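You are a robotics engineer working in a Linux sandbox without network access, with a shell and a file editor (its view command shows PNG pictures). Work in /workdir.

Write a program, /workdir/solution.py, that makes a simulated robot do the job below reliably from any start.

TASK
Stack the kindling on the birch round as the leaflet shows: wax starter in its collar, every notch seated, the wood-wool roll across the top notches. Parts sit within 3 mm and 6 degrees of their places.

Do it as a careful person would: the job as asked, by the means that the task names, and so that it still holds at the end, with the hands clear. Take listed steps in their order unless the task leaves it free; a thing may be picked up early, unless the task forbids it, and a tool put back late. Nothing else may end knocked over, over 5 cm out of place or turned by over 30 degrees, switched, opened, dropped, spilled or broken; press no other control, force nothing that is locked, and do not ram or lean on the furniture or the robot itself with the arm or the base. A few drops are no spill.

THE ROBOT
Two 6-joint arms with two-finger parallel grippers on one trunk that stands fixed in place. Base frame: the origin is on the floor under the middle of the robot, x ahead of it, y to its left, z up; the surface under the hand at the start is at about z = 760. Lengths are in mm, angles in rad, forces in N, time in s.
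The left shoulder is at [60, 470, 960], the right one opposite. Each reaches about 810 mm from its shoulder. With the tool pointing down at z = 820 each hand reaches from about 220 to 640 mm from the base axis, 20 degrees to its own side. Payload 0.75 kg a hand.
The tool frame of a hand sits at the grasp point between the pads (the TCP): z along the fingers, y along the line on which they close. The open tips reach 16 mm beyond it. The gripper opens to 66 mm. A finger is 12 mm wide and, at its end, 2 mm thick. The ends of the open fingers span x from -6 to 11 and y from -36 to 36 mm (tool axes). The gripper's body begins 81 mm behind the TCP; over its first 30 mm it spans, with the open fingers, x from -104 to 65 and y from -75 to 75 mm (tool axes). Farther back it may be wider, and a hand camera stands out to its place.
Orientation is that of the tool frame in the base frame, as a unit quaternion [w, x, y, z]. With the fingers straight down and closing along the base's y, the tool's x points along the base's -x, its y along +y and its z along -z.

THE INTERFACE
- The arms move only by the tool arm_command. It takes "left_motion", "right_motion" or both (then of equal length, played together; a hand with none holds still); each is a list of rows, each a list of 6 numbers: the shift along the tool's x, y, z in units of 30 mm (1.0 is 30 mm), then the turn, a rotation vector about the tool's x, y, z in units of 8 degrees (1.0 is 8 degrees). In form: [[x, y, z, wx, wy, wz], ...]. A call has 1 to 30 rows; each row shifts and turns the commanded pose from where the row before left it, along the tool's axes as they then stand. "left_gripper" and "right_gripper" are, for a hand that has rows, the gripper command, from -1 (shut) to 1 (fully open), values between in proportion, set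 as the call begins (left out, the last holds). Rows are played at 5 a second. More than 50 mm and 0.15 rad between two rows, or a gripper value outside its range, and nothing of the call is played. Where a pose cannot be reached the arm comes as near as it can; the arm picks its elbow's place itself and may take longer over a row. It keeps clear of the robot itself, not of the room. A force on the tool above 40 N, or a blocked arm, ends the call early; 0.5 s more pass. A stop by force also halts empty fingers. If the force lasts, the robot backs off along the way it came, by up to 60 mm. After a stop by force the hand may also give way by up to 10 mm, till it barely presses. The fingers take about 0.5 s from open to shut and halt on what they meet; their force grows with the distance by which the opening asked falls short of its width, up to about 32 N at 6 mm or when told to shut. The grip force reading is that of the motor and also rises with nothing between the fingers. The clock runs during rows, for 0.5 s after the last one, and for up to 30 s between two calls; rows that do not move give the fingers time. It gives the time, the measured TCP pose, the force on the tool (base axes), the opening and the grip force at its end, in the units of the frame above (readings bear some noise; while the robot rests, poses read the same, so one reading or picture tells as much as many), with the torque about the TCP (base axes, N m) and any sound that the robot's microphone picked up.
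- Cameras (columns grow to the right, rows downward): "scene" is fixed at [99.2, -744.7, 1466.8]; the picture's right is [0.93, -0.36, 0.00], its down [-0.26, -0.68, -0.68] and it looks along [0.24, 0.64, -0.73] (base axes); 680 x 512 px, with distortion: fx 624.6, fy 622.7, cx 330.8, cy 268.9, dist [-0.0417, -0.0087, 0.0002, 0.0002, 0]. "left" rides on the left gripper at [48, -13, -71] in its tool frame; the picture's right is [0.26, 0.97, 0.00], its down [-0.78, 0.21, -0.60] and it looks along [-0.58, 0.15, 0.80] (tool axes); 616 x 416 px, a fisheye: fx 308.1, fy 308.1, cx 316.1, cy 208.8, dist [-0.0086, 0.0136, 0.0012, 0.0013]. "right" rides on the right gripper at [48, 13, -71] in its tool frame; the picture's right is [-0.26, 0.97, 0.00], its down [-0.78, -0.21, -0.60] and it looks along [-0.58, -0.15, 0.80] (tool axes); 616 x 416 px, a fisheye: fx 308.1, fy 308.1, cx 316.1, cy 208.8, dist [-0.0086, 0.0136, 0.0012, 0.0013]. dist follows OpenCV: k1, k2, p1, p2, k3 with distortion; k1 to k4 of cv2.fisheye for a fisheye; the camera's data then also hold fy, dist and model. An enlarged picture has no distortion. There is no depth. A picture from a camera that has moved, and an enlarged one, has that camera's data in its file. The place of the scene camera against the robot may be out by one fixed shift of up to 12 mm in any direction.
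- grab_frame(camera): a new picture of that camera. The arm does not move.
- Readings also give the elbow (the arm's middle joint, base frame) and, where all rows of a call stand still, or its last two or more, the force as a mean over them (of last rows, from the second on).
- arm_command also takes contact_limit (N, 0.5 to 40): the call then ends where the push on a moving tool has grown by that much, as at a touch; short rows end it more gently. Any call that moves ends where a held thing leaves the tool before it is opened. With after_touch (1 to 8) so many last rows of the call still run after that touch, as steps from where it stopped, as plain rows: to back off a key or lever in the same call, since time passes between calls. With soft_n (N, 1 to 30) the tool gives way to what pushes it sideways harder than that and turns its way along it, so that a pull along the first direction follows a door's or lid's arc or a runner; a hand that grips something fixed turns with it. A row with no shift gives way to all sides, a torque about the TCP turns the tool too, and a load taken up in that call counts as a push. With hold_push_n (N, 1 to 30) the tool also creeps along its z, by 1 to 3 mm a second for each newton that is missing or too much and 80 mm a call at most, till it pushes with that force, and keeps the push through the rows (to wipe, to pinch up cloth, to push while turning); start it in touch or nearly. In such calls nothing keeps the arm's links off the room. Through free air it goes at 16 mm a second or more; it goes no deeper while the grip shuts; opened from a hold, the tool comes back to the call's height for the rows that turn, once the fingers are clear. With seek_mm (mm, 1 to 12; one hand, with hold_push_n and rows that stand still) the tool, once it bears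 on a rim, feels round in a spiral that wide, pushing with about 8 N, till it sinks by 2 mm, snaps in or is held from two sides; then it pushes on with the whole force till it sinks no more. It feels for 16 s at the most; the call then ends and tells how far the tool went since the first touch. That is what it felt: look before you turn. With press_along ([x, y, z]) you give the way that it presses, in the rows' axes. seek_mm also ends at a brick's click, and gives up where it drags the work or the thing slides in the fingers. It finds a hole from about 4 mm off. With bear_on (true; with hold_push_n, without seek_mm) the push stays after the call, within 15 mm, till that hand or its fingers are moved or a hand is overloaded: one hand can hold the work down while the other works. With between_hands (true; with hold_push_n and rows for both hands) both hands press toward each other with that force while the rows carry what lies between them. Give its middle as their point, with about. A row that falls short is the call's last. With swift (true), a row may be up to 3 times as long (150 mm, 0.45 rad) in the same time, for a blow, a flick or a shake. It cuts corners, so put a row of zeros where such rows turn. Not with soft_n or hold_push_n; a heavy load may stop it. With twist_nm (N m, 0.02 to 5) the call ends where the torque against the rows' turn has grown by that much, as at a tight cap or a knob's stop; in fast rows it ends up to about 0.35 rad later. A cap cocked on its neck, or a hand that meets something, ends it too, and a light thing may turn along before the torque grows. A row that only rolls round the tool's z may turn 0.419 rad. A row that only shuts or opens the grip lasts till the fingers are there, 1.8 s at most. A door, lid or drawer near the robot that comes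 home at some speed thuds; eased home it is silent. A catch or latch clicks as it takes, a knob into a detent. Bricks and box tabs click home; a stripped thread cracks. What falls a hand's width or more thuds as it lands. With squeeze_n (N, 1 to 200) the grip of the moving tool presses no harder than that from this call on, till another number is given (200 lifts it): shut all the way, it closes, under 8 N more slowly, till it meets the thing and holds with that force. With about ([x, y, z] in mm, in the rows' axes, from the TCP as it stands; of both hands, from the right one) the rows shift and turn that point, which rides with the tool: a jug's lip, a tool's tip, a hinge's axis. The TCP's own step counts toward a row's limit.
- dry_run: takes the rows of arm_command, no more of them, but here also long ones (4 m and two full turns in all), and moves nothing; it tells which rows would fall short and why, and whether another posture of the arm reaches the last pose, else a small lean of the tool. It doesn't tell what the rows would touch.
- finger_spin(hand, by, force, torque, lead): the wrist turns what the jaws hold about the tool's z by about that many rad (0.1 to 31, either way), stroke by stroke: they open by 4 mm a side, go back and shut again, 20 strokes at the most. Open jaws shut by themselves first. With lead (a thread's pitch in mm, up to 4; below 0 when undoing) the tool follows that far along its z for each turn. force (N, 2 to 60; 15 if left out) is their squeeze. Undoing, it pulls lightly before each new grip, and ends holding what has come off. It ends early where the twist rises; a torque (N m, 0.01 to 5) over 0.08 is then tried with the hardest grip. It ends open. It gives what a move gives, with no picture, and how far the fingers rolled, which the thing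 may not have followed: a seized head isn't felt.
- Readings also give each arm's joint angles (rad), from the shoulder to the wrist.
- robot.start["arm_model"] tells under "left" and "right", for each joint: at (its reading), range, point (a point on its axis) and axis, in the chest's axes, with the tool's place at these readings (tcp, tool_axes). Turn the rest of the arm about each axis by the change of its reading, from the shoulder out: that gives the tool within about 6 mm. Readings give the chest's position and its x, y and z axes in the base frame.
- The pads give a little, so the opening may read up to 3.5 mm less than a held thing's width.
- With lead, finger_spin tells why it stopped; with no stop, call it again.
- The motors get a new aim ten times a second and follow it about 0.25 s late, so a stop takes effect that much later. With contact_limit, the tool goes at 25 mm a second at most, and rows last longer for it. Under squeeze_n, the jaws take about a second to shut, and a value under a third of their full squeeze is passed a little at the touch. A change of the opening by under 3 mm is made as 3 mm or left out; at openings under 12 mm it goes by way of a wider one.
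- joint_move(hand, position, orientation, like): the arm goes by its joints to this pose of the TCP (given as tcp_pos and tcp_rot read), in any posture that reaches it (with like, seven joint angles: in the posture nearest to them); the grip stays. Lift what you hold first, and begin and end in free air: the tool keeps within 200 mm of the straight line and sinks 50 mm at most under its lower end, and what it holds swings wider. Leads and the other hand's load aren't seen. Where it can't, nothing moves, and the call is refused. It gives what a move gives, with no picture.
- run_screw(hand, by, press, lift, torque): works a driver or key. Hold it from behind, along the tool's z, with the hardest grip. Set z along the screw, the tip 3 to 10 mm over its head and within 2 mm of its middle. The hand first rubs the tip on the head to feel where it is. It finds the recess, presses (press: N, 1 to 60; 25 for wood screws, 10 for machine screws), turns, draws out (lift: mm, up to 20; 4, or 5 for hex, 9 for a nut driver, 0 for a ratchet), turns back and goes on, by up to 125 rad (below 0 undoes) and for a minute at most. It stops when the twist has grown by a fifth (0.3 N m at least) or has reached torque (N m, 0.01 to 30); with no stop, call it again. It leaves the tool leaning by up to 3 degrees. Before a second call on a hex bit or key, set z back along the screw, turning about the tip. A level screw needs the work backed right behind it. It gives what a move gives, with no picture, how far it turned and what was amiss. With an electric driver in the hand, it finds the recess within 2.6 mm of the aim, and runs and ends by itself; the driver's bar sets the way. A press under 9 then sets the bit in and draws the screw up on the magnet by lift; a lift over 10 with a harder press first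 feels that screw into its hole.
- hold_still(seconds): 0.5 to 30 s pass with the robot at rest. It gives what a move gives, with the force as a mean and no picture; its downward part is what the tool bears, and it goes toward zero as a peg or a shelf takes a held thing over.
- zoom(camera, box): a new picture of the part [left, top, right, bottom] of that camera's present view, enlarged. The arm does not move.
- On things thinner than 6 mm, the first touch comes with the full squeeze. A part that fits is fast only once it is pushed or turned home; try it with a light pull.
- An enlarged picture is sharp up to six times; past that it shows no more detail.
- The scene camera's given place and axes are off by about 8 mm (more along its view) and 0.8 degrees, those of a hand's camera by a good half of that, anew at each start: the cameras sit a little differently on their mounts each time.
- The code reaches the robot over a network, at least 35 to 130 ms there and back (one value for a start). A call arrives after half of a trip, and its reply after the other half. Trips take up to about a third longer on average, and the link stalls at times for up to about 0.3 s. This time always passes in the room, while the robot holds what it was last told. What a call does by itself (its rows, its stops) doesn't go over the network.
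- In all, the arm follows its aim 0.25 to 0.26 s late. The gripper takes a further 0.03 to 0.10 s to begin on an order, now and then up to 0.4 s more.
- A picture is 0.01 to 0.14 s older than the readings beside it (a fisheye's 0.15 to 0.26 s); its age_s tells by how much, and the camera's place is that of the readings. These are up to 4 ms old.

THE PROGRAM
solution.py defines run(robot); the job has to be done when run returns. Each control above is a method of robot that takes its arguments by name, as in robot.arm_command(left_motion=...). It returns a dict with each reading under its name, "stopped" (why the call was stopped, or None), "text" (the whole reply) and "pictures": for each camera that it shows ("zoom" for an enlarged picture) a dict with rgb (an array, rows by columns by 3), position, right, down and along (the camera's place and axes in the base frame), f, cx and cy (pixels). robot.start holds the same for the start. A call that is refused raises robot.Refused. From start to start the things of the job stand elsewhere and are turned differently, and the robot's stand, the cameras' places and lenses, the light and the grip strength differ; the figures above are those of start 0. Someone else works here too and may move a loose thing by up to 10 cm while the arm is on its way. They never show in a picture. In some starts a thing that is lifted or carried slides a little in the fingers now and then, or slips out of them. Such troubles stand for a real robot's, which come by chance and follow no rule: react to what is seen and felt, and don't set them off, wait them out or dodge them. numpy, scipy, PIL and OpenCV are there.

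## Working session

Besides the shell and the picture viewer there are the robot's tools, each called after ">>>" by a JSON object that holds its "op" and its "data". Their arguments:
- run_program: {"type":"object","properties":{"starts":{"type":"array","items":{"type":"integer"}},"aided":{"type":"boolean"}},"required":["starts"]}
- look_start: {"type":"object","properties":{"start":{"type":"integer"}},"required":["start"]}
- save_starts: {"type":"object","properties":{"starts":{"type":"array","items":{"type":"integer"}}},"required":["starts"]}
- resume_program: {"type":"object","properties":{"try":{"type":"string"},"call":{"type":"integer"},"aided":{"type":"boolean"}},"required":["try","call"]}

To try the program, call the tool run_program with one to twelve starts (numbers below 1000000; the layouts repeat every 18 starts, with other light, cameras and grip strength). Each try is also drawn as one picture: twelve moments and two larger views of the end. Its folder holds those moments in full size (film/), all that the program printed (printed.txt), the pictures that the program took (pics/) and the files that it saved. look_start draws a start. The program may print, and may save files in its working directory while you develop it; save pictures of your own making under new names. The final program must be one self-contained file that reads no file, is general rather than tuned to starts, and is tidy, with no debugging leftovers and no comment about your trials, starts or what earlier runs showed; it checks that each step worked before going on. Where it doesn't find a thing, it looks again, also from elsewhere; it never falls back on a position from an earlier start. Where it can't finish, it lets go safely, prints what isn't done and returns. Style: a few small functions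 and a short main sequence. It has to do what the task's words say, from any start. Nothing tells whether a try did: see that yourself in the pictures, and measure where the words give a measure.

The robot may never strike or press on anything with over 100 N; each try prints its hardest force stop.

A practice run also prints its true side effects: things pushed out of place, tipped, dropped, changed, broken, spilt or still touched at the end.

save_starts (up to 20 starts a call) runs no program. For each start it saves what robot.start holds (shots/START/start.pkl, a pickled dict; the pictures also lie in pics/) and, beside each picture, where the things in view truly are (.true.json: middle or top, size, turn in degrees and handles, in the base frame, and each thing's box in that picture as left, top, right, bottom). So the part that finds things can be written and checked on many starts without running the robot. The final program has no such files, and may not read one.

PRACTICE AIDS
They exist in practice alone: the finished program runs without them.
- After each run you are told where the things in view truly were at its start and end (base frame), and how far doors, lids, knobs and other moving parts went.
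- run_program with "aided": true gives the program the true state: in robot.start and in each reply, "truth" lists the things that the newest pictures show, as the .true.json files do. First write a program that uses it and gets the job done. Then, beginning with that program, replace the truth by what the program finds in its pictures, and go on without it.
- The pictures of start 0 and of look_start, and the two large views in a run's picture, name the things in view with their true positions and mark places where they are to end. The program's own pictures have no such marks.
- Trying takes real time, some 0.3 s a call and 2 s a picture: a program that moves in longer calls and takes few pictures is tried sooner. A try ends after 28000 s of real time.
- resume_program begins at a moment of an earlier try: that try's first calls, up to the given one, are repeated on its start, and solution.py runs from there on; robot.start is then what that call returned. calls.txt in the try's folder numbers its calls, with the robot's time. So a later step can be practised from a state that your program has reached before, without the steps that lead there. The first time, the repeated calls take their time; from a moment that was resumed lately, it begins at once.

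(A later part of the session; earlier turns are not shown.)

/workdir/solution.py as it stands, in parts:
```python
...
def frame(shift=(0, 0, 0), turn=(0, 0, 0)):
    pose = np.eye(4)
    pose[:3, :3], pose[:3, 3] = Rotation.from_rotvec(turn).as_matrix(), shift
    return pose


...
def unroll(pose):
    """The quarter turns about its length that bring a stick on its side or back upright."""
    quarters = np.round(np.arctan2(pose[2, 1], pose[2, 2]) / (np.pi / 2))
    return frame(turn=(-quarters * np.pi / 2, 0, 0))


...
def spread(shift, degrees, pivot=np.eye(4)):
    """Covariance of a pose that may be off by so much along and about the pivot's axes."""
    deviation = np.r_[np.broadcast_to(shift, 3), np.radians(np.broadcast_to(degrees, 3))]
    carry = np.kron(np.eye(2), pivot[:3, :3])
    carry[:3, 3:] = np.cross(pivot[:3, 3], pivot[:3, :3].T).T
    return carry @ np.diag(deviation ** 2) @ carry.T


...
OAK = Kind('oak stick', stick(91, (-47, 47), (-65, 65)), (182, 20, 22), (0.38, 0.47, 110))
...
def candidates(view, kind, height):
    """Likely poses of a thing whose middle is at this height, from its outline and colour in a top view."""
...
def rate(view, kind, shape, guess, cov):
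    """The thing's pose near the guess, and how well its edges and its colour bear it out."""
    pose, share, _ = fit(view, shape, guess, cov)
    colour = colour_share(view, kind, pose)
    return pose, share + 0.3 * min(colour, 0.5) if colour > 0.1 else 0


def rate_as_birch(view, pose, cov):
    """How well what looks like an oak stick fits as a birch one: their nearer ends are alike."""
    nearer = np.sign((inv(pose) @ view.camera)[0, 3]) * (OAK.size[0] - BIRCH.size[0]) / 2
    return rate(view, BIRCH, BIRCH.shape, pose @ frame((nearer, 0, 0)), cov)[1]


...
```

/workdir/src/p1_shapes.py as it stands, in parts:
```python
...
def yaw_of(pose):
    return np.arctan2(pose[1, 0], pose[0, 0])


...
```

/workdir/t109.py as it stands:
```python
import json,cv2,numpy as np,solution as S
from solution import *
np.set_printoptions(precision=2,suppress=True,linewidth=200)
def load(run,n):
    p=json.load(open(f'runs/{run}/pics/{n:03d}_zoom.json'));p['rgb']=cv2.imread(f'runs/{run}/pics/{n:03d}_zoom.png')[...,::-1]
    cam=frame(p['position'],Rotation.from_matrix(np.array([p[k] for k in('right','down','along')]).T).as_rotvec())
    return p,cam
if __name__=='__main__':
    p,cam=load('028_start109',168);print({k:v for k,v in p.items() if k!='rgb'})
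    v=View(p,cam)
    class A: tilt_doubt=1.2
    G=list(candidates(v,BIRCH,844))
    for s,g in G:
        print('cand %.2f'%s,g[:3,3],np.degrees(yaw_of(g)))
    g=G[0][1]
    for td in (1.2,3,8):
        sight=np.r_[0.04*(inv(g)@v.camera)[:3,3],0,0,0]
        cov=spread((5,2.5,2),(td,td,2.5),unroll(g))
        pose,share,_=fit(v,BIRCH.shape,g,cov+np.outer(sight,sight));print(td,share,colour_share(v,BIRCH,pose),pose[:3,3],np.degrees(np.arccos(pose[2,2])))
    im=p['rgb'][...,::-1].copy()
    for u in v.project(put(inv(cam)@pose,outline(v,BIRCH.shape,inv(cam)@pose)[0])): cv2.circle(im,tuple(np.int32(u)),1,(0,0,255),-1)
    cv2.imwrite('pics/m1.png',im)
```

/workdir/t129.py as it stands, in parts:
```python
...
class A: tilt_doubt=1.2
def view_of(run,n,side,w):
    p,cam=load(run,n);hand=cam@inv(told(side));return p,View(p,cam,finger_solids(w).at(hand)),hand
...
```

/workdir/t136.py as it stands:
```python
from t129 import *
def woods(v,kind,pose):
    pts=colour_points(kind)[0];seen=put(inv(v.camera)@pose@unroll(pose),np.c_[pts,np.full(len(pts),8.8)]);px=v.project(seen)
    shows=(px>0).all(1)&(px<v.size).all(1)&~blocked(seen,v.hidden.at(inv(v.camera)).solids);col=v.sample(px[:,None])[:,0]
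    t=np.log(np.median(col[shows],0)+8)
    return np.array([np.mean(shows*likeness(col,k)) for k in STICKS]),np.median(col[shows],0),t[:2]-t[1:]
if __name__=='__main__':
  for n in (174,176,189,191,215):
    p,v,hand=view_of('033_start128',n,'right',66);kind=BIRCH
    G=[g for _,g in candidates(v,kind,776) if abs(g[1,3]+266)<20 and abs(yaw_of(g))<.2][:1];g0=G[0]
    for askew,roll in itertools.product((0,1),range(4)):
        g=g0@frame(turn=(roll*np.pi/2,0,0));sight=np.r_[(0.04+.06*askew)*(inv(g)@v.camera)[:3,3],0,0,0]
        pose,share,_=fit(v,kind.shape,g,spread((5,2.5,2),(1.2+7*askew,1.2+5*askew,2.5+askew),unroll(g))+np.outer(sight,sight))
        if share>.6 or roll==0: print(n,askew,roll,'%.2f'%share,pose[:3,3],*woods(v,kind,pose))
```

```bash
cd /workdir && sed -n 520,1005p solution.py
```

```text
        return moved(pose, -max(self.overreach(pose), 0) * unit((pose[:3, 3] - self.shoulder) * (1, 1, 0)))

    def command(self, aims, **options):
        orders = [moved(aim, *np.split(-self.lag, 2)) for aim in aims]
        rows = rows_along([self.order, *orders])
        for first in range(0, len(rows), 30):
            reply = self.robot.arm_command(**{self.side + '_motion': rows[first:first + 30]}, **options)
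            self.note(reply)
            miss = norm(gap(aims[-1], self.reading) * np.repeat([1, WRIST], 3))
            if reply['stopped'] or ('out of reach' in reply['text'] and miss > 20):
                self.order, self.lag = self.reading, np.zeros(6)
                raise Mishap(f"the {self.side} arm {reply['stopped'] or 'falls short'}")
        self.order = orders[-1]

    def grip(self, width, squeeze=200):
        self.command([self.aim] * 2, squeeze_n=squeeze, **{self.side + '_gripper': min(width / 33 - 1, 1.0)})

    def lower(self, drop):
        self.command([moved(self.aim, (0, 0, -drop * share)) for share in (0.5, 0.8, 1)])

    def lift(self, rise):
        """Straight up after a descent: unless the joints' slack is taken up first, the hand swings inward."""
        taut = moved(self.aim, *np.split(self.jacobian() @ SLACK, 2))
        self.command([moved(taut, (0, 0, rise * share)) for share in (0, 0.15, 0.5, 1)])

    def steer(self, goal):
        """A short move in free air."""
        aim, run_up = moved(goal, turn=-self.level), self.jacobian() @ RUN_UP
        trust = 0.6 if norm(gap(self.aim, aim)[:3]) < 5 else 1
        self.command([moved(aim, *np.split(share * run_up, 2)) for share in (1, 1, 0.55, 0.25, 0.08, 0)])
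        self.lag = self.lag + trust * gap(aim, self.reading)

    def travel(self, goal, height):
        """Up, across at no less than the given height, and down to the goal."""
        goal = self.within_reach(moved(goal, turn=-self.level))
        start, end = (self.within_reach(moved(p, (0, 0, max(height - p[2, 3], 0)))) for p in (self.aim, goal))
        self.command([start, start, end, goal, goal])

    def look(self, box):
        picture = self.robot.zoom(camera=self.side, box=box)['pictures']['zoom']
        axes = Rotation.from_matrix(np.array([picture[key] for key in ('right', 'down', 'along')]).T)
        told = inv(self.reading) @ frame(picture['position'], axes.as_rotvec())
        if self.mount is None and not self.load:
            self.mount = self.find_mount(View(picture, told))
        mount = told if self.mount is None else self.mount
        view = View(picture, self.pose @ mount, finger_solids(self.width).at(self.pose))
        if self.load:
            self.held = self.find_load(view)
            view.hidden += self.load.shape.at(self.pose @ self.held)
        return view

    def find_load(self, view):
        """Where the part now sits in the fingers."""
        for slide, pivot in ((2.5, 2), (9, 9)):
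            cov = spread((slide, 0.8, 0.7 * slide), (1.5, pivot, 1), inv(self.held))
            pose, share, _ = fit(view, self.load.shape, self.pose @ self.held, cov)
            if share > 0.6:
                return inv(self.pose) @ pose
        raise Mishap(f'the {self.load.name} is not to be seen in the fingers')

    def find_mount(self, view):
        """Where the camera truly sits on the hand, from the fingers in its picture."""
        hand, share, _ = fit(view, finger_edges(self.width), np.eye(4), spread(4, 0.5, frame(view.camera[:3, 3])))
        return inv(hand) @ view.camera if share > 0.6 else None

    def level_by(self, pose):
        """Learn the hand's lean from a thing that lies level, and give that thing's righted pose."""
        turn = np.cross((pose @ unroll(pose))[:3, 2], (0, 0, 1))
        if norm(turn) > np.radians(3 * self.tilt_doubt):
            return pose
        self.level, self.tilt_doubt = self.level + turn, 1.2
        pivot = self.reading[:3, 3]
        return frame(pivot, turn) @ frame(-pivot) @ pose


# ---------------------------------------------------------------- finding things

FRONT, BACK = ([(x, y) for y in (480, 280, 80)] for x in (330, 430))      # where a hand looks from
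TRIES = 12                                                                  # for each step
CLEARANCE = 16                                                              # how much wider than a part it opens


def faced(arm, kind, pose):
    """Of the poses that look alike, the one whose x points away from the arm's shoulder."""
    off = arm.heading(pose) - yaw_of(pose)
    return pose @ flat(yaw=off if kind is WAX else np.pi * np.round(off / np.pi))


def hold(kind, pose, lean=0.0):
    """The pose, in the part's own frame, of a hand that takes it from above."""
    return unroll(pose) @ frame((0, 0, kind.pinch), (0, -lean, 0)) @ DOWN @ frame(-PAD)


def best_hold(arm, kind, pose):
    """The most upright hold with which the arm reaches the part, or None."""
    pose = faced(arm, kind, pose)
    holds = (hold(kind, pose, lean) for lean in ((0, 0.18, 0.36) if kind in (WAX, ROLL) else (0,)))
    return next((hand for hand in holds if arm.overreach(moved(pose @ hand, (0, 0, 50))) < 0), None)


def vantage(kind, pose, hand, back):
    """A pose of the hand from which its camera sees the whole thing."""
    return moved(pose @ frame((-back - kind.size[0] / 4, 0, 0)) @ hand, (0, 0, 130 if kind is ROUND else 75))


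def on_deck(kind):
    return DECK @ frame((0, 0, kind.size[2] / 2))


def colour_share(view, kind, pose):
    """How much of the thing's top shows in its own colour."""
    points = colour_points(kind)[0]
    seen = put(inv(view.camera) @ pose @ unroll(pose), np.c_[points, np.full(len(points), 0.4 * kind.size[2])])
    pixels = view.project(seen)
    shows = (pixels > 0).all(1) & (pixels < view.size).all(1) & ~blocked(seen, view.hidden.at(inv(view.camera)).solids)
    colours = view.sample(pixels[:, None])[:, 0]
    glare = (colours[:, 1] > 0.95 * view.image[..., 1].max()) & (kind in PALE)
    return np.mean(shows * np.maximum(likeness(colours, kind), glare))


def rate(view, kind, shape, guess, cov):
    """The thing's pose near the guess, and how well its edges and its colour bear it out."""
    pose, share, _ = fit(view, shape, guess, cov)
    colour = colour_share(view, kind, pose)
    return pose, share + 0.3 * min(colour, 0.5) if colour > 0.1 else 0


def rate_as_birch(view, pose, cov):
    """How well what looks like an oak stick fits as a birch one: their nearer ends are alike."""
    nearer = np.sign((inv(pose) @ view.camera)[0, 3]) * (OAK.size[0] - BIRCH.size[0]) / 2
    return rate(view, BIRCH, BIRCH.shape, pose @ frame((nearer, 0, 0)), cov)[1]


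def recognise(arm, view, kind, shape, guesses):
    """The pose of a thing of this kind in the picture, or None. It may lie askew, or a stick rolled over."""
    best, found = 0.8, None
    rolls = np.pi / 2 * np.arange(4 if kind in STICKS else 1)
    for askew, (_, guess), roll in itertools.product((0, 1), guesses, rolls):
        guess = guess @ frame(turn=(roll, 0, 0))
        sight = np.r_[(0.04 + 0.06 * askew) * (inv(guess) @ view.camera)[:3, 3], 0, 0, 0]
        degrees = arm.tilt_doubt + 7 * askew, arm.tilt_doubt + 5 * askew, 2.5 + askew
        cov = spread((5, 2.5, 2), degrees, unroll(guess)) + np.outer(sight, sight)
        pose, rating = rate(view, kind, shape, guess, cov)
        merit = rating - 0.05 * (askew + (roll > 0))
        if merit > best and not (kind is OAK and rate_as_birch(view, pose, cov) > rating):
            best, found = merit, pose
        if best > 0.98:
            break
    return found


def track(arm, view, shape, pose, shift, degrees):
    """Fit a thing anew, after a move that is uncertain by so much."""
    return fit(view, shape, pose, spread(shift, degrees, inv(pose) @ arm.pose) + spread(0.5, 0.2))


def misfit(kind, pose, goal):
    """How far the part's two ends lie from where the goal would have them."""
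    ends = np.outer((-1, 1), (0.35 * kind.size[0], 0, 0))
    return put(pose, ends) - put(goal, ends)


# ---------------------------------------------------------------- sticks that have fallen awkwardly

def roll_over(arm, pose, way):
    """Roll a stick by a quarter turn, to the left (1) or right (-1), with the shut fingertips on its top.

    They press lightly until the stick begins to tip, and then follow it down.
    """
    top = pose @ unroll(pose) @ frame((14.5, 4.3 * way, 10.5))          # clear of every notch
    tips, across = top @ DOWN @ frame(-TIP), way * top[:3, 1]
    arm.grip(0)
    arm.steer(moved(tips, (0, 0, 12)))
    arm.lower(gap(tips, arm.pose)[2])
    for _ in range(6):
        if gap(arm.aim, arm.pose)[2] < 2.5:
            arm.lower(1.2)
    touch = arm.pose
    for _ in range(14):
        gone, sunk = gap(touch, arm.pose)[:3] @ across, gap(arm.aim, touch)[2]
        if gone < 28:
            arm.command([moved(arm.aim, 3.5 * across - (0, 0, 4 * (gone > 1 and sunk < 14)))])
    arm.lift(35)


def crowded_side(view, pose):
    """On which side of a stick, left (1) or right (-1), a neighbour covers more of the dark tray."""
    strips = np.array([[(x, y, 9) for x in range(-50, 0, 5)] for y in (22, -22)])
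    left, right = view.sample(view.project(put(inv(view.camera) @ pose, strips)))[..., 0].mean(1)
    return 1 if left > right else -1


# ---------------------------------------------------------------- the job

class Job:
    def __init__(self, robot):
        self.arms = [Arm(robot, 'left'), Arm(robot, 'right')]
        self.builder, self.base = self.arms[0], None        # the round's pose as the builder sees it
        self.sure = False                                   # whether the round is known to be there
        self.shifts = np.zeros((0, 2))                      # how far each placed part lies beside its seat
        self.drift = np.zeros(2)                            # how parts tend to land beside their aim
        self.hints = []                                     # (score, kind, pose), as seen from afar

    @property
    def stack(self):
        placed = enumerate(zip(self.shifts, STEPS), 1)
        return sum((kind.shape.at(moved(seat, (*shift, 0)), k) for k, (shift, (kind, seat)) in placed), ROUND.shape)

    @property
    def working_height(self):
        return ROUND_TOP + STEPS[:len(self.shifts) + 1][-1][1][2, 3]

    def other(self, arm):
        return self.arms[arm is self.arms[0]]

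    def park(self, arm):
        home = flat((300, 0.9 * arm.shoulder[1], 990)) @ DOWN
        if norm(gap(arm.pose, home)[:3]) > 60:
            arm.travel(home, 960)

    def send(self, arm, goal):
        """Move one arm about, over the deck and the stack, with the other out of its way."""
        self.park(self.other(arm))
        arm.travel(goal, max(DECK[2, 3], self.working_height) + 72)

    def spare(self, kind, pose):
        """Whether a part still to be placed can lie there: on the deck, or short of the table's tall back row."""
        x, _, z = pose[:3, 3]
        if x < DECK_EDGE + 65:
            return x < DECK_EDGE and z > DECK[2, 3] - 10
        if kind is ROUND or self.base is None:
            return True
        if x > self.base[0, 3] + 110 or z < TRAY_FLOOR - 10:
            return False
        place = (inv(self.base) @ pose)[:3, 3]
        if place[2] < 0:
            return norm(place[:2]) > 100
        return all(norm(place[:2] - seat[:2, 3]) > 25 for other, seat in STEPS[:len(self.shifts)] if other is kind)

    def guesses(self, view, kind, height):
        """What looks like the thing in this view. A round under a stack is told by its topmost stick."""
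        if kind is ROUND and len(self.shifts) > 1:
            top, seat = STEPS[len(self.shifts) - 1]
            return [(score, pose @ flat(yaw=yaw) @ inv(seat))
                    for score, pose in candidates(view, top, height + seat[2, 3]) for yaw in (0, np.pi)]
        return [(score, pose) for score, pose in candidates(view, kind, height) if self.spare(kind, pose)]

    def survey(self, kinds, stations):
        self.hints = [hint for hint in self.hints if hint[1] not in kinds]
        for arm in self.arms:
            for x, y in stations:
                self.send(arm, flat((x, np.sign(arm.shoulder[1]) * y, 1000)) @ DOWN)
                view = arm.look(NARROW)
                for kind in kinds:
                    height = ROUND_TOP if kind is ROUND else TRAY_FLOOR + kind.size[2] / 2
                    self.hints += [(score, kind, pose) for score, pose in self.guesses(view, kind, height)]
        self.hints.sort(key=lambda hint: -hint[0])

    def expect(self, kind, pose):
        self.hints.insert(0, (np.inf, kind, pose))

    def forget(self, kind, pose):
        self.hints = [hint for hint in self.hints if hint[1] is not kind or norm(gap(hint[2], pose)[:2]) > 45]

    def arm_for(self, kind, pose):
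        """The builder if it reaches the thing, else the other arm, and its hold."""
        nearer = min(self.arms, key=lambda arm: norm(pose[:3, 3] - arm.shoulder))
        for arm in (nearer,) if kind is ROUND else (self.builder, nearer):
            hand = best_hold(arm, kind, pose)
            if hand is not None:
                return arm, hand
        return nearer, hold(kind, faced(nearer, kind, pose))

    def spot(self, arm, kind, hand, pose):
        """The pose of such a thing about here, or None where a second look from farther back fails too."""
        for back in (5, 30):
            self.send(arm, vantage(kind, faced(arm, kind, pose), hand, back))
            if arm.width < 60 and not arm.load:
                arm.grip(66)
            view = arm.look(NARROW)
            guesses = self.guesses(view, kind, pose[2, 3]) + [(0, pose)]
            found = recognise(arm, view, kind, self.stack if kind is ROUND else kind.shape, guesses)
            if found is not None and self.spare(kind, found):
                return arm.level_by(found)
        return None

    def inspect(self, kind, pose):
        """Look closely for a thing about here; gives the arm that looked, its hold and the thing's pose."""
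        for _ in range(3):
            arm, hand = self.arm_for(kind, pose)
            found = self.spot(arm, kind, hand, pose)
            if found is None:
                return None
            near, pose = norm(gap(pose, found)[:2]) < 30, found
            if near and self.arm_for(kind, pose)[0] is arm:
                break
        return arm, self.arm_for(kind, pose)[1], pose if kind is ROUND else faced(arm, kind, pose)

    def find(self, kind):
        """Look wherever something like the thing has shown, then look about afresh, on the deck too."""
        for stations in (None, FRONT, BACK, FRONT):
            if stations:
                self.survey([kind], stations)
                if kind is not ROUND:
                    self.expect(kind, on_deck(kind))
            for _ in range(4):
                hint = next((pose for _, what, pose in self.hints if what is kind and self.spare(kind, pose)), None)
                if hint is not None:
                    self.forget(kind, hint)
                    if found := self.inspect(kind, hint):
                        self.forget(kind, found[2])
                        return found
        raise Stuck(f'no {kind.name} is to be found')

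    def find_round(self):
        self.builder, _, pose = self.find(ROUND)
        turn = (0 if self.base is None else yaw_of(self.base)) - yaw_of(pose)
        self.base, self.sure = pose @ flat(yaw=np.pi * np.round(turn / np.pi)), True

    def straddle(self, arm, kind, hand, pose):
        """Bring the open fingers down on both sides of an upright part; gives the part's pose."""
        for clearance in (CLEARANCE, 6):                            # the narrow opening fits beside a close neighbour
            arm.grip(kind.size[1] + clearance)
            arm.steer(moved(pose @ hand, (0, 0, 32)))
            view = arm.look(WIDE)
            pose, share, _ = track(arm, view, kind.shape, pose, 3, 1)
            if share < GOOD:
                raise Mishap(f'the {kind.name} is no longer where it was')
            pose = arm.level_by(pose)
            if pose[2, 2] < 0.7:
                roll_over(arm, pose, 1 if unroll(pose)[2, 1] < 0 else -1)
                raise Mishap(f'the {kind.name} does not lie upright')
            arm.steer(moved(pose @ hand, (0, 0, 25)))
            with suppress(Mishap):
                arm.lower(gap(pose @ hand, arm.pose)[2])
            if gap(pose @ hand, arm.pose)[2] < 8:
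                return pose
            arm.lift(30)
        if kind in STICKS and pose[2, 3] < ROUND_TOP:
            roll_over(arm, pose, crowded_side(view, pose))          # pushes the neighbour aside
        raise Mishap(f'the fingers do not get down beside the {kind.name}')

    def pick(self, kind):
        arm, hand, pose = self.find(kind)
        self.expect(kind, pose)
        pose = self.straddle(arm, kind, hand, pose)
        arm.grip(0, kind.squeeze)
        self.forget(kind, pose)
        arm.load, arm.origin = kind, pose
        arm.held = moved(inv(hand), gap(inv(hand), inv(arm.pose) @ pose)[:3] * (1, 0, 1))
        if not arm.holding:
            self.let_go(arm)
            raise Mishap(f'the fingers have not closed on the {kind.name}')
        arm.lift(35)
        if not arm.holding:
            raise Mishap(f'the {kind.name} has slipped from the fingers')

    def fetch(self, kind):
        """Get the part into the builder's fingers, by way of the deck where only the other arm reaches it."""
        helper = self.other(self.builder)
        for _ in range(3):
            if helper.load:
                self.set_down(helper, faced(helper, kind, on_deck(kind)))
            if not self.builder.load:
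                self.pick(kind)
            if self.builder.load:
                return
        raise Mishap(f'the {kind.name} does not come within reach')

    def let_go(self, arm):
        kind, arm.load = arm.load, None
        self.expect(kind, arm.pose @ arm.held)
        arm.grip(max(arm.width, kind.size[1]) + CLEARANCE)
        arm.lift(35)

    def set_down(self, arm, spot):
        self.send(arm, moved(spot @ inv(arm.held), (0, 0, 45)))
        with suppress(Mishap):
            arm.look(WIDE)
        arm.steer(moved(spot @ inv(arm.held), (0, 0, 12)))
        arm.lower(gap(spot, arm.pose @ arm.held)[2] + 2)
        self.let_go(arm)

    def sight(self, view, shift, degrees):
        """Measure the stack in a picture of the builder's; gives the round's pose as seen there."""
        base, share, shifts = track(self.builder, view, self.stack, self.base, shift, degrees)
        if share < GOOD:
            self.sure, self.builder.tilt_doubt = False, 3.0
            self.expect(ROUND, self.base)
            raise Mishap('the round is no longer where it was')
        self.base, self.shifts = self.builder.level_by(base), self.shifts + shifts
        return base

    def seat(self, kind, seat):
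        """Line the held part up over its seat, press it in and let go."""
        arm = self.builder
        seat = inv(self.base) @ faced(arm, kind, self.base @ seat)

        def off(goal):
            return misfit(kind, inv(self.base) @ arm.pose @ arm.held, goal)

        def hand(goal, height):
            return self.base @ moved(goal, (0, 0, height)) @ inv(arm.held)

        self.send(arm, hand(seat, 55))
        self.sight(arm.look(WIDE), 3.5, 1.5)
        arm.steer(hand(seat, 22))
        for attempt in range(5):
            sway = self.shifts[-2:].sum(0) / 2
            goal = seat if kind is ROLL else moved(seat, (*(sway - sway.clip(-1, 1) - self.drift), 0))
            arm.steer(hand(goal, 11))
            self.sight(arm.look(WIDE), 1.2, 0.5)
            for _ in range(6):
                if abs(off(goal)[:, :2]).max() < 0.7:
                    break
                arm.steer(hand(goal, 11))
            arm.lower(off(goal)[:, 2].max() + (1 if kind is ROLL else 2.5))
            self.sight(arm.look(WIDE), 0.8, 0.4)
            if kind is not WAX:
                self.drift = (0.7 * self.drift + 0.3 * off(goal).mean(0)[:2]).clip(-1, 1)
            if off(seat)[:, 2].max() < 2 and norm(off(seat).mean(0)[:2]) < kind.margin + 0.2 * attempt:
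                return self.let_go(arm)
            arm.lift(14)
        raise Mishap(f'the {kind.name} does not go into its seat')

    def check(self, kind, seat, margin):
        """See that the part has stayed in its seat, and count it to the stack."""
        view = self.builder.look(WIDE)
        fingers = view.hidden
        view.hidden = fingers + kind.shape.at(self.base @ seat)
        base = self.sight(view, 1.5, 0.6)
        view.hidden = fingers + self.stack.at(base)
        free, share, _ = fit(view, kind.shape, base @ seat, spread(1.5, 1.5))
        seated, _, _ = fit(view, kind.shape, base @ seat, spread((1.5, 1.5, 0.03), (0.03, 0.03, 1.5)))
        off, height = gap(seat, inv(base) @ seated), misfit(kind, inv(base) @ free, seat)[:, 2].max()
        if share < GOOD or norm(off[:2]) > margin or abs(off[5]) > 0.08 or height > 2.2:
            raise Mishap(f'the {kind.name} has not stayed in its seat')
        self.shifts = np.r_[self.shifts, [off[:2]]]
        self.forget(kind, self.base @ seat)

    def recover(self):
        """After a mishap: note where a lost part fell, and put back one that is held but would not do."""
        for arm in self.arms:
            if arm.load and not arm.holding:
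                kind, fell, arm.load = arm.load, arm.pose @ arm.held, None
                height = TRAY_FLOOR + kind.size[2] / 2
                if norm(gap(self.base, fell)[:2]) < 100:
                    height = self.working_height + 4
                elif fell[0, 3] < DECK_EDGE:
                    height = on_deck(kind)[2, 3]
                self.expect(kind, flat((*fell[:2, 3], height), yaw_of(fell)))
            elif arm.load and self.sure:
                self.set_down(arm, arm.origin)

    def add(self, kind, seat):
        """One step of the leaflet, taken up again after a mishap from where things then are."""
        for attempt in range(TRIES):
            try:
                self.recover()
                if not self.sure:
                    self.find_round()
                self.fetch(kind)
                self.seat(kind, seat)
                return self.check(kind, seat, min(1.4 * kind.margin + 0.2 * attempt, 3))
            except Mishap as mishap:
                print(f'Trying again, as {mishap}.')
        raise Stuck(f'the {kind.name} is not in its seat after {TRIES} tries')


def run(robot):
    job = Job(robot)
    try:
        for arm in job.arms:
            job.park(arm)
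        job.survey([ROUND, WAX, OAK, BIRCH, CHERRY, PINE, ROLL], FRONT)
        for kind, seat in STEPS:
            job.add(kind, seat)
    except (Mishap, Stuck, robot.Refused) as trouble:
        left = ', '.join(kind.name for kind, _ in STEPS[len(job.shifts):])
        print(f'Not finished, as {trouble}. Still to place: {left}.')
    for arm in job.arms:
        with suppress(Mishap, robot.Refused):
            if arm.holding:
                job.set_down(arm, arm.origin)
        with suppress(Mishap, robot.Refused):
            job.park(arm)
```

```bash
cd /workdir && cat t129.py t139.py chk.py sheet.py build.sh; ls runs | tail -30; nproc
```

```text
from t113 import *
class A: tilt_doubt=1.2
def view_of(run,n,side,w):
    p,cam=load(run,n);hand=cam@inv(told(side));return p,View(p,cam,finger_solids(w).at(hand)),hand
def dots(p,v,shape,pose):
    im=p['rgb'][...,::-1].copy()
    pts,along,_=outline(v,shape,inv(v.camera)@pose);px=v.project(put(inv(v.camera)@pose,pts));off,st=edge_offsets(v,px,along,1)
    hit=(st>0.012)&(abs(off)<0.7+0.15*v.f/put(inv(v.camera)@pose,pts)[:,2])
    for u,h in zip(px,hit): cv2.circle(im,tuple(np.int32(u)),1,(0,255,0) if h else (0,0,255),-1)
    return im
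if __name__=='__main__':
    ims=[]
    for n,kind,w in ((553,PINE,66),(555,PINE,66),(154,BIRCH,66),(156,BIRCH,66),(160,BIRCH,36),(163,BIRCH,66),(165,BIRCH,66)):
        p,v,hand=view_of('033_start129',n,'left',w)
        G=list(candidates(v,kind,844));g=G[0][1]
        sight=np.r_[0.04*(inv(g)@v.camera)[:3,3],0,0,0]
        pose,share,_=fit(v,kind.shape,g,spread((5,2.5,2),(3,3,2.5),unroll(g))+np.outer(sight,sight))
        pts=colour_points(kind)[0];col=v.sample(v.project(put(inv(v.camera)@pose,np.c_[pts,np.full(len(pts),8.8)]))[:,None])[:,0]
        print(n,kind.name,'cand %.2f'%G[0][0],'share %.2f'%share,pose[:3,3],'colour',[round(float(likeness(col,k).mean()),2) for k in STICKS],np.median(col,0),'clipped',(col.max(1)>248).mean())
        ims.append(dots(p,v,kind.shape,pose)[0:500,230:480])
    cv2.imwrite('pics/m1.png',np.hstack(ims))
from t136 import *
import inspect
from multiprocessing import Pool
src=inspect.getsource(S.fit)
src=src.replace("    slopes, prior = slopes[:, PLANAR], prior[np.ix_(PLANAR, PLANAR)]\n","""    full = slopes
    slopes, prior = slopes[:, PLANAR], prior[np.ix_(PLANAR, PLANAR)]
    s2, p2 = np.c_[slopes, slopes[:, 0] * points[:, 0]], block_diag(prior, 40 ** 2)
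    EXTRA[:] = [hit.mean(), 1.5 * np.linalg.eigvals(np.linalg.solve(s2.T @ s2 + p2, s2.T * hit @ s2 + p2)).real.min()]
""")
EXTRA=[];G=dict(vars(S));G['EXTRA']=EXTRA;exec(src,G);fit2=G['fit']
CASES=[('033_start129',n,'left',BIRCH,847,(119,-3)) for n in (154,156,163,165,357,394,400,409,411)]+[('033_start129',n,'left',PINE,847,(119,-3)) for n in (553,555,651,686)]\
 +[('033_start129',553,'left',ROLL,847,(119,-3))]\
 +[('033_start128',n,'right',k,780,(353+9*(k is OAK),-269)) for n in (174,176,189,191,215) for k in (BIRCH,OAK)]+[('031_start114',n,'right',k,776,(x-9*(k is BIRCH),-168)) for n,x in ((111,370),(113,371),(126,377)) for k in (BIRCH,OAK)]
def job(a):
    run,n,side,kind,h,xy=a;p,v,hand=view_of(run,n,side,66)
    C=list(candidates(v,kind,h));d=[norm(g[:2,3]-xy) for _,g in C];g=C[np.argmin(d)][1] if min(d)<15 else flat((*xy,h),np.pi/2*(h>800));out=f'{run[-3:]} {n} {kind.name[:5]} cand {np.argmin(d)} {min(d):3.0f}'
    for askew in (0,1):
        sight=np.r_[(0.04+.06*askew)*(inv(g)@v.camera)[:3,3],0,0,0]
        pose,share,_=fit2(v,kind.shape,g,spread((5,2.5,2),(1.2+7*askew,1.2+5*askew,2.5+askew),unroll(g))+np.outer(sight,sight))
        out+=' | %.2f hit %.2f stretch %.2f z%.0f'%(share,*EXTRA,pose[2,3])+' col %.2f %.2f'%colour_shares(v,kind,pose)
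    return out
if __name__=='__main__':
    with Pool(2) as pool: print('\n'.join(pool.map(job,CASES,1)))
# offsets from the leaflet's places, from the true end state pasted on stdin (one start per line)
import sys,re,numpy as np
SEAT={'wax starter':([(0,0)],802,None),'notched oak stick':([(0,-56),(0,56)],811,0),'notched birch stick':([(47,0),(-47,0)],825,90),'notched cherry stick':([(0,-38),(0,38)],839,0),'notched pine stick':([(29,0),(-29,0)],853,90),'wood-wool roll':([(0,0)],873,90)}
for l in sys.stdin:
    if not l.strip(): continue
    name,rest=l.split(':');G=[list(map(float,g.split())) for g in rest.split(',')]
    R=G[0];a=np.radians(R[3]+90);M=np.array([[np.cos(a),np.sin(a)],[-np.sin(a),np.cos(a)]]);out=[];used=set();ang=0
    for g in G[1:]:
        n,(S,z,yaw)=min(SEAT.items(),key=lambda s:abs(s[1][1]-g[2]));p=M@(np.array(g[:2])-R[:2]);s=min(S,key=lambda s:np.hypot(*(p-s)));used.add((n,s))
        out.append(np.linalg.norm(np.r_[p-s,g[2]-z]))
        if yaw is not None: ang=max(ang,abs((g[3]-np.degrees(a)-yaw+90)%180-90))
    print(name,len(used),'seats, worst %.1f mm %.0f deg'%(max(out),ang),np.round(out,1))
# contact sheet of a run's zoom pictures: sheet.py RUN first last [out]
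import sys,glob,cv2,numpy as np,os
run,a,b=sys.argv[1],int(sys.argv[2]),int(sys.argv[3]);out=sys.argv[4] if len(sys.argv)>4 else 'pics/m1.png'
F=[f for f in sorted(glob.glob(f'runs/{run}/pics/*_zoom.png')) if a<=int(os.path.basename(f).split('_')[0])<=b]
n=len(F);cols=int(np.ceil(np.sqrt(n*1.3)));w=min(1500//cols,420);h=int(w*0.85);rows=-(-n//cols)
S=np.zeros((rows*h,cols*w,3),np.uint8)
for i,f in enumerate(F):
    im=cv2.resize(cv2.imread(f),(w,h),interpolation=cv2.INTER_AREA);cv2.putText(im,os.path.basename(f).split('_')[0],(3,16),0,0.55,(0,255,255),2)
    S[i//cols*h:(i//cols+1)*h,i%cols*w:(i%cols+1)*w]=im
cv2.imwrite(out,S);print(n,S.shape)
#!/bin/bash
cd /workdir/src
if [ "$1" = final ]; then cat p1_shapes.py p1b_kit.py p2_vision.py p2b_spot.py p3_arm.py p4_job.py | grep -v 'DEBUG_' > ../solution.py
else cat p1_shapes.py p1b_kit.py p2_vision.py p2b_spot.py p3_arm.py p4_job.py dbg.py $1 > ../solution.py; fi
cd .. && python -c "import solution" && wc -l solution.py
028_start111
029_start109
030_start109
031_start112
031_start113
031_start114
031_start115
031_start116
031_start117
032_start118
032_start119
032_start120
032_start121
032_start122
032_start123
033_start124
033_start125
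033_start126
033_start127
033_start128
033_start129
034_start127
035_start127
036_start127
037_start127
037_start129
037_start19
038_start127
038_start129
038_start19
2
```

```bash
cd /workdir && cat > t140.py <<'EOF'
from t129 import *
import solution as S
from multiprocessing import Pool
CASES=[('033_start127',n,'right',OAK,780) for n in (109,122)]+[('033_start128',n,'right',OAK,780) for n in (174,189)]
def job(a):
    run,n,side,kind,h=CASES[a];p,v,hand=view_of(run,n,side,66)
    G=[(s,g) for s,g in candidates(v,kind,h) if not 170<g[0,3]<235]
    out=f'{run} {n}\n'
    for askew,(s,guess),roll in itertools.product((0,1),G,np.pi/2*np.arange(4)):
        guess=guess@frame(turn=(roll,0,0))
        sight = np.r_[(0.04 + 0.06 * askew) * (inv(guess) @ v.camera)[:3, 3], 0, 0, 0]
        degrees = A.tilt_doubt + 7 * askew, A.tilt_doubt + 5 * askew, 2.5 + askew
        cov = spread((5, 2.5, 2), degrees, unroll(guess)) + np.outer(sight, sight)
        pose,r=rate(v,kind,kind.shape,guess,cov)
        if r>0.6:
            cov0=spread((5, 2.5, 2), degrees) 
            out+=f'  askew {askew} roll {np.degrees(roll):.0f} at {pose[:3,3].round()} r {r:.2f} birch {rate_as_birch(v,pose,cov):.2f} birch-upright {rate_as_birch(v,pose@unroll(pose),cov0+np.outer(*[np.r_[(0.04+0.06*askew)*(inv(pose@unroll(pose))@v.camera)[:3,3],0,0,0]]*2)):.2f}\n'
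    return out
if __name__=='__main__':
    with Pool(2) as pool: print('\n'.join(pool.map(job,range(len(CASES)),1)))
EOF
OMP_NUM_THREADS=1 python t140.py; python sheet.py 033_start127 100 125
```

```text
033_start127 109
  askew 0 roll 270 at [ 418. -313.  768.] r 0.69 birch 0.00 birch-upright 0.00
  askew 1 roll 0 at [ 522. -258.  728.] r 0.60 birch 0.60 birch-upright 0.56
  askew 1 roll 0 at [ 430. -328.  750.] r 0.62 birch 0.00 birch-upright 0.00
  askew 1 roll 90 at [ 423. -329.  748.] r 0.65 birch 0.00 birch-upright 0.00
  askew 1 roll 180 at [ 406. -321.  760.] r 0.72 birch 0.00 birch-upright 0.00

033_start127 122
  askew 0 roll 90 at [ 364. -316.  766.] r 0.67 birch 0.00 birch-upright 0.00
  askew 0 roll 180 at [ 362. -310.  773.] r 0.61 birch 0.45 birch-upright 0.00
  askew 0 roll 270 at [ 353. -315.  768.] r 0.70 birch 0.00 birch-upright 0.00
  askew 1 roll 0 at [ 363. -316.  767.] r 0.70 birch 0.00 birch-upright 0.00
  askew 1 roll 90 at [ 362. -323.  756.] r 0.68 birch 0.00 birch-upright 0.00
  askew 1 roll 270 at [ 370. -335.  745.] r 0.67 birch 0.00 birch-upright 0.00
  askew 1 roll 0 at [ 489. -254.  753.] r 0.61 birch 0.60 birch-upright 0.59
  askew 1 roll 90 at [ 459. -249.  777.] r 0.61 birch 0.46 birch-upright 0.48
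  askew 1 roll 270 at [ 466. -250.  772.] r 0.64 birch 0.58 birch-upright 0.54

033_start128 174
  askew 0 roll 0 at [ 396. -307.  782.] r 0.74 birch 0.00 birch-upright 0.00
  askew 0 roll 90 at [ 398. -311.  770.] r 0.70 birch 0.00 birch-upright 0.00
  askew 0 roll 180 at [ 393. -309.  774.] r 0.67 birch 0.00 birch-upright 0.00
  askew 0 roll 270 at [ 397. -311.  771.] r 0.73 birch 0.00 birch-upright 0.00
  askew 0 roll 0 at [ 363. -269.  789.] r 0.89 birch 1.01 birch-upright 1.01
  askew 0 roll 90 at [ 362. -270.  776.] r 0.90 birch 0.48 birch-upright 0.92
  askew 0 roll 180 at [ 378. -269.  790.] r 0.85 birch 0.84 birch-upright 0.89
  askew 0 roll 270 at [ 362. -270.  778.] r 0.88 birch 0.62 birch-upright 1.02
  askew 0 roll 0 at [ 338. -306.  783.] r 0.67 birch 0.00 birch-upright 0.00
  askew 0 roll 90 at [ 344. -310.  773.] r 0.77 birch 0.00 birch-upright 0.00
  askew 0 roll 270 at [ 348. -309.  776.] r 0.66 birch 0.00 birch-upright 0.00
  askew 1 roll 0 at [ 399. -311.  774.] r 0.69 birch 0.00 birch-upright 0.00
  askew 1 roll 90 at [ 400. -315.  765.] r 0.71 birch 0.00 birch-upright 0.00
  askew 1 roll 180 at [ 396. -314.  766.] r 0.66 birch 0.00 birch-upright 0.00
  askew 1 roll 270 at [ 387. -307.  779.] r 0.73 birch 0.00 birch-upright 0.00
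  askew 1 roll 0 at [ 360. -268.  791.] r 0.90 birch 0.93 birch-upright 0.90
  askew 1 roll 90 at [ 362. -270.  773.] r 0.88 birch 0.84 birch-upright 1.02
  askew 1 roll 180 at [ 378. -269.  789.] r 0.90 birch 0.88 birch-upright 0.90
  askew 1 roll 270 at [ 362. -270.  778.] r 0.90 birch 0.55 birch-upright 0.95
  askew 1 roll 90 at [ 391. -305.  801.] r 0.63 birch 0.00 birch-upright 0.00
  askew 1 roll 0 at [ 343. -312.  772.] r 0.67 birch 0.00 birch-upright 0.00
  askew 1 roll 180 at [ 350. -312.  774.] r 0.61 birch 0.00 birch-upright 0.00

033_start128 189
  askew 0 roll 0 at [ 398. -309.  780.] r 0.64 birch 0.00 birch-upright 0.00
  askew 0 roll 90 at [ 399. -313.  769.] r 0.70 birch 0.00 birch-upright 0.00
  askew 0 roll 180 at [ 396. -309.  779.] r 0.69 birch 0.00 birch-upright 0.00
  askew 0 roll 270 at [ 394. -309.  772.] r 0.64 birch 0.00 birch-upright 0.00
  askew 0 roll 0 at [ 363. -269.  787.] r 1.01 birch 1.11 birch-upright 1.11
  askew 0 roll 90 at [ 363. -270.  774.] r 0.90 birch 0.25 birch-upright 1.11
  askew 0 roll 180 at [ 380. -269.  785.] r 0.93 birch 0.97 birch-upright 1.11
  askew 0 roll 270 at [ 363. -270.  773.] r 0.66 birch 0.44 birch-upright 1.11
  askew 0 roll 270 at [ 465. -297.  769.] r 0.61 birch 0.00 birch-upright 0.36
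  askew 1 roll 0 at [ 399. -309.  780.] r 0.72 birch 0.00 birch-upright 0.00
  askew 1 roll 180 at [ 395. -312.  774.] r 0.69 birch 0.00 birch-upright 0.00
  askew 1 roll 0 at [ 363. -269.  787.] r 1.00 birch 1.11 birch-upright 1.11
  askew 1 roll 90 at [ 363. -269.  775.] r 0.84 birch 0.75 birch-upright 1.11
  askew 1 roll 180 at [ 379. -269.  781.] r 0.90 birch 0.95 birch-upright 1.11
  askew 1 roll 270 at [ 363. -269.  774.] r 0.67 birch 0.68 birch-upright 1.11
  askew 1 roll 270 at [ 444. -350.  761.] r 0.68 birch 0.00 birch-upright 0.00

4 (714, 1260, 3)
```

View /workdir/pics/m1.png

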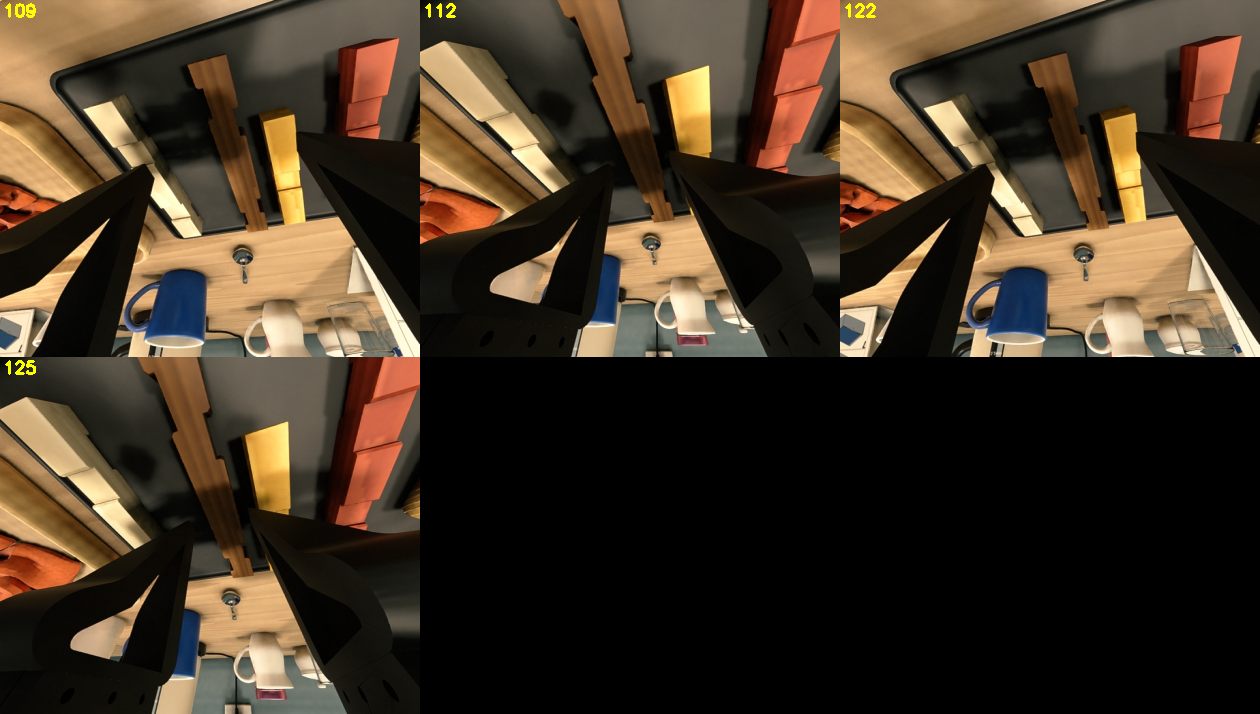

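```bash
cd /workdir && cat > t141.py <<'EOF'
from t129 import *
import time
for n in (109,122):
    p,v,hand=view_of('033_start127',n,'right',66)
    t=time.time();C=list(candidates(v,OAK,780));print('t',time.time()-t)
    for s,g in C: print(n,'%.2f'%s,g[:3,3].round(),np.degrees(yaw_of(g)).round())
    g=min(C,key=lambda c:abs(c[1][1,3]+315))[1]
    best=[]
    for dx in range(-60,61,12):
        for roll in (1,3):
            guess=g@frame((dx,0,0),(roll*np.pi/2,0,0))
            sight = np.r_[0.04 * (inv(guess) @ v.camera)[:3, 3], 0, 0, 0]
            cov = spread((5, 2.5, 2), (1.2,1.2,2.5), unroll(guess)) + np.outer(sight, sight)
            pose,r=rate(v,OAK,OAK.shape,guess,cov)
            best.append((r,dx,roll,pose,cov))
    for r,dx,roll,pose,cov in sorted(best,key=lambda b:-b[0])[:3]: print('   ',round(r,2),dx,roll,pose[:3,3].round(),np.degrees(yaw_of(pose)).round(),'birch %.2f'%rate_as_birch(v,pose,cov))
EOF
OMP_NUM_THREADS=1 python t141.py; cat runs/033_start127/printed.txt | head -20
```

```text
t 0.30220842361450195
109 0.73 [ 271. -319.  780.] -45.0
109 0.69 [ 461. -245.  780.] -84.0
109 0.69 [ 253. -231.  780.] -90.0
109 0.68 [ 399. -301.  780.] 3.0
109 0.67 [ 327. -349.  780.] -90.0
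    0.39 60 1 [ 320. -361.  782.] -47.0 birch 0.42
    0.39 48 1 [ 317. -363.  780.] -49.0 birch 0.40
    0.38 48 3 [ 317. -352.  789.] -50.0 birch 0.39
t 0.272566556930542
122 0.71 [ 271. -319.  780.] -45.0
122 0.70 [ 341. -301.  780.] 3.0
122 0.69 [ 461. -249.  780.] -84.0
122 0.68 [ 327. -349.  780.] -90.0
122 0.67 [ 253. -235.  780.] -90.0
    0.38 60 3 [ 319. -363.  782.] -49.0 birch 0.25
    0.37 36 1 [ 308. -345.  786.] -51.0 birch 0.00
    0.34 48 1 [ 312. -363.  774.] -49.0 birch 0.34
Trying again, as the left arm stopped in row 4 (left hand): the held thing left the tool; the commanded pose is now the measured one.
Trying again, as the right arm stopped in row 4 (right hand): the held thing left the tool; the commanded pose is now the measured one.
Trying again, as the fingers do not get down beside the oak stick.
Trying again, as the oak stick does not lie upright.
Trying again, as the oak stick does not lie upright.
Trying again, as the oak stick does not lie upright.
Trying again, as the oak stick does not lie upright.
Trying again, as the oak stick does not lie upright.
Trying again, as the oak stick does not lie upright.
Trying again, as the oak stick does not lie upright.
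Trying again, as the oak stick does not lie upright.
Trying again, as the oak stick does not lie upright.
Trying again, as the oak stick does not lie upright.
Not finished, as the oak stick is not in its seat after 12 tries. Still to place: oak stick, oak stick, birch stick, birch stick, cherry stick, cherry stick, pine stick, pine stick, wood-wool roll.
```

```bash
cd /workdir && grep -l hintstat *.py; cat t113.py; ls sets shots | head -40; cat src/p2b_spot.py | sed -n 14,60p; ls runs/037_start127/pics | head -30; ls runs/038_start19/pics | wc -l
```

```text
t28.py
from t109 import *
import pickle,sys
st=pickle.load(open('shots/0/start.pkl','rb'))
def told(side):
    p=st['pictures'][side];c=frame(p['position'],Rotation.from_matrix(np.array([p[k] for k in('right','down','along')]).T).as_rotvec())
    return inv(frame(st[side+'_tcp_pos'],Rotation.from_quat(np.roll(st[side+'_tcp_rot'],-1)).as_rotvec()))@c
stack=sum((k.shape.at(s,i) for i,(k,s) in enumerate(STEPS[:9],1)),ROUND.shape);seat=STEPS[9][1]
def study(run,n,side,R,w):
    p,cam=load(run,n);hand=cam@inv(told(side));fg=finger_solids(w).at(hand);v=View(p,cam,fg)
    base=flat((R[0],R[1],790.6),np.radians(R[2]+90));v.hidden=fg+ROLL.shape.at(base@seat)
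    for s,d in((6,3),(2,1),(1.5,.6)):
        base,share,sh=fit(v,stack,base,spread(s,d,inv(base)@hand));v.hidden=fg+ROLL.shape.at(base@seat)
    pts=[put(base,outline(v,stack,inv(cam)@base)[0])]
    v.hidden=fg+stack.at(base)
    free,s1,_=fit(v,ROLL.shape,base@seat,spread(1.5,1.5));seated,s2,_=fit(v,ROLL.shape,base@seat,spread((1.5,1.5,.03),(.03,.03,1.5)))
    wide,s3,_=fit(v,ROLL.shape,base@seat,spread((3,3,.03),(.03,.03,1.5)))
    print(run,n,'stack %.2f'%share,sh[-2:].ravel(),*[f'| {s:.2f} {gap(seat,inv(base)@q)[:3]}' for q,s in((free,s1),(seated,s2),(wide,s3))])
    pts.append(put(seated,outline(v,ROLL.shape,inv(cam)@seated)[0]))
    im=cv2.resize(p['rgb'][...,::-1].copy(),None,fx=2,fy=2,interpolation=cv2.INTER_CUBIC)
    for P,c in zip(pts,((255,0,0),(0,0,255))):
        for u in v.project(put(inv(cam),P)): cv2.circle(im,tuple(np.int32((u*2+.5)*16)),20,c,-1,cv2.LINE_AA,4)
    return im[100:800,350:1050]
if __name__=='__main__':
    cv2.imwrite('pics/m1.png',np.hstack([study('031_start113',317,'left',(390,223,-97),26),study('031_start113',320,'left',(390,223,-97),42)]))
sets:
011_start0.pkl
011_start1.pkl
011_start13.pkl
011_start3.pkl

shots:
0
1
10
11
12
13
14
15
16
17
2
3
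4
5
6
7
8
9
    x, y = kind.size[0] / 2, kind.size[1] / 2
    inside = itertools.product(np.linspace(5 - x, x - 5, 12), (-y / 2, y / 2))
    around = [*itertools.product(np.linspace(-x, x, 4), (-y - 14, y + 14)),
              *itertools.product((-x - 16, -x - 9, x + 9, x + 16), (-y / 2, y / 2))]
    return np.array(list(inside)), np.array(around)


def candidates(view, kind, height):
    """Likely poses of a thing whose middle is at this height, from its outline and colour in a top view."""
    cell, half, pad = 2.0, 130, 90
    top = height + kind.size[2] / 2 * (kind is not ROLL)
    ahead = view.camera[:3, 3] + view.camera[:3, 2] * (60, 60, 0)
    span = cell * np.arange(-half, half)
    ground = np.stack(np.meshgrid(ahead[0] + span, ahead[1] + span, [top]), -1).reshape(-1, 3)
    seen = put(inv(view.camera), ground)
    pixels = view.project(seen)
    shows = (pixels > 1).all(1) & (pixels < view.size - 2).all(1)
    shows &= ~blocked(seen, view.hidden.at(inv(view.camera)).solids)
    image = view.sample(pixels.reshape(2 * half, 2 * half, 2))
    layers = np.r_[1 / (1 + (edge_distances(image) / 1.5) ** 2), [likeness(image, kind)]]
    layers = np.where(shows.reshape(image.shape[:2]), layers, np.float32(0.3))
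    layers = np.pad(layers, ((0, 0), (pad, pad), (pad, pad)), constant_values=0.3)

    def mean(which, points):
        corners = np.round(points / cell).astype(int) + pad
        return sum(layers[k, v:v + 2 * half, u:u + 2 * half] for k, (u, v) in zip(which, corners)) / len(points)

    edges = kind.shape.edges[facing(kind.shape.at(frame((0, 0, -5000))))[0]]
    edges = edges[abs(edges[:, 1, 2]) < 0.5]
    edges = edges[::len(edges) // 90 + 1]
    yaws = np.radians([0] if kind is WAX else np.arange(-90, 90, 3))
    scores = []
    for yaw in yaws:
        turn = flat(yaw=yaw)[:2, :2].T
        inside, around = (mean(itertools.repeat(BINS), points @ turn) for points in colour_points(kind))
        scores.append(mean(bin_of(edges[:, 1, :2] @ turn), edges[:, 0, :2] @ turn) + 0.6 * inside - 0.3 * around)
    score, which = np.max(scores, 0).ravel(), np.argmax(scores, 0).ravel()
    for _ in range(5):
        best = np.argmax(score)
        pose = flat((*ground[best, :2], height), yaws[which[best]])
        yield score[best], pose
        score[(abs(put(inv(pose), ground)[:, :2]) < np.divide(kind.size[:2], 4) + 8).all(1)] = 0
000_left.json
000_left.png
000_right.json
000_right.png
000_scene.json
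000_scene.png
005_zoom.json
005_zoom.png
008_zoom.json
008_zoom.png
010_zoom.json
010_zoom.png
014_zoom.json
014_zoom.png
017_zoom.json
017_zoom.png
019_zoom.json
019_zoom.png
022_zoom.json
022_zoom.png
025_zoom.json
025_zoom.png
036_zoom.json
036_zoom.png
039_zoom.json
039_zoom.png
050_zoom.json
050_zoom.png
053_zoom.json
053_zoom.png
122
```

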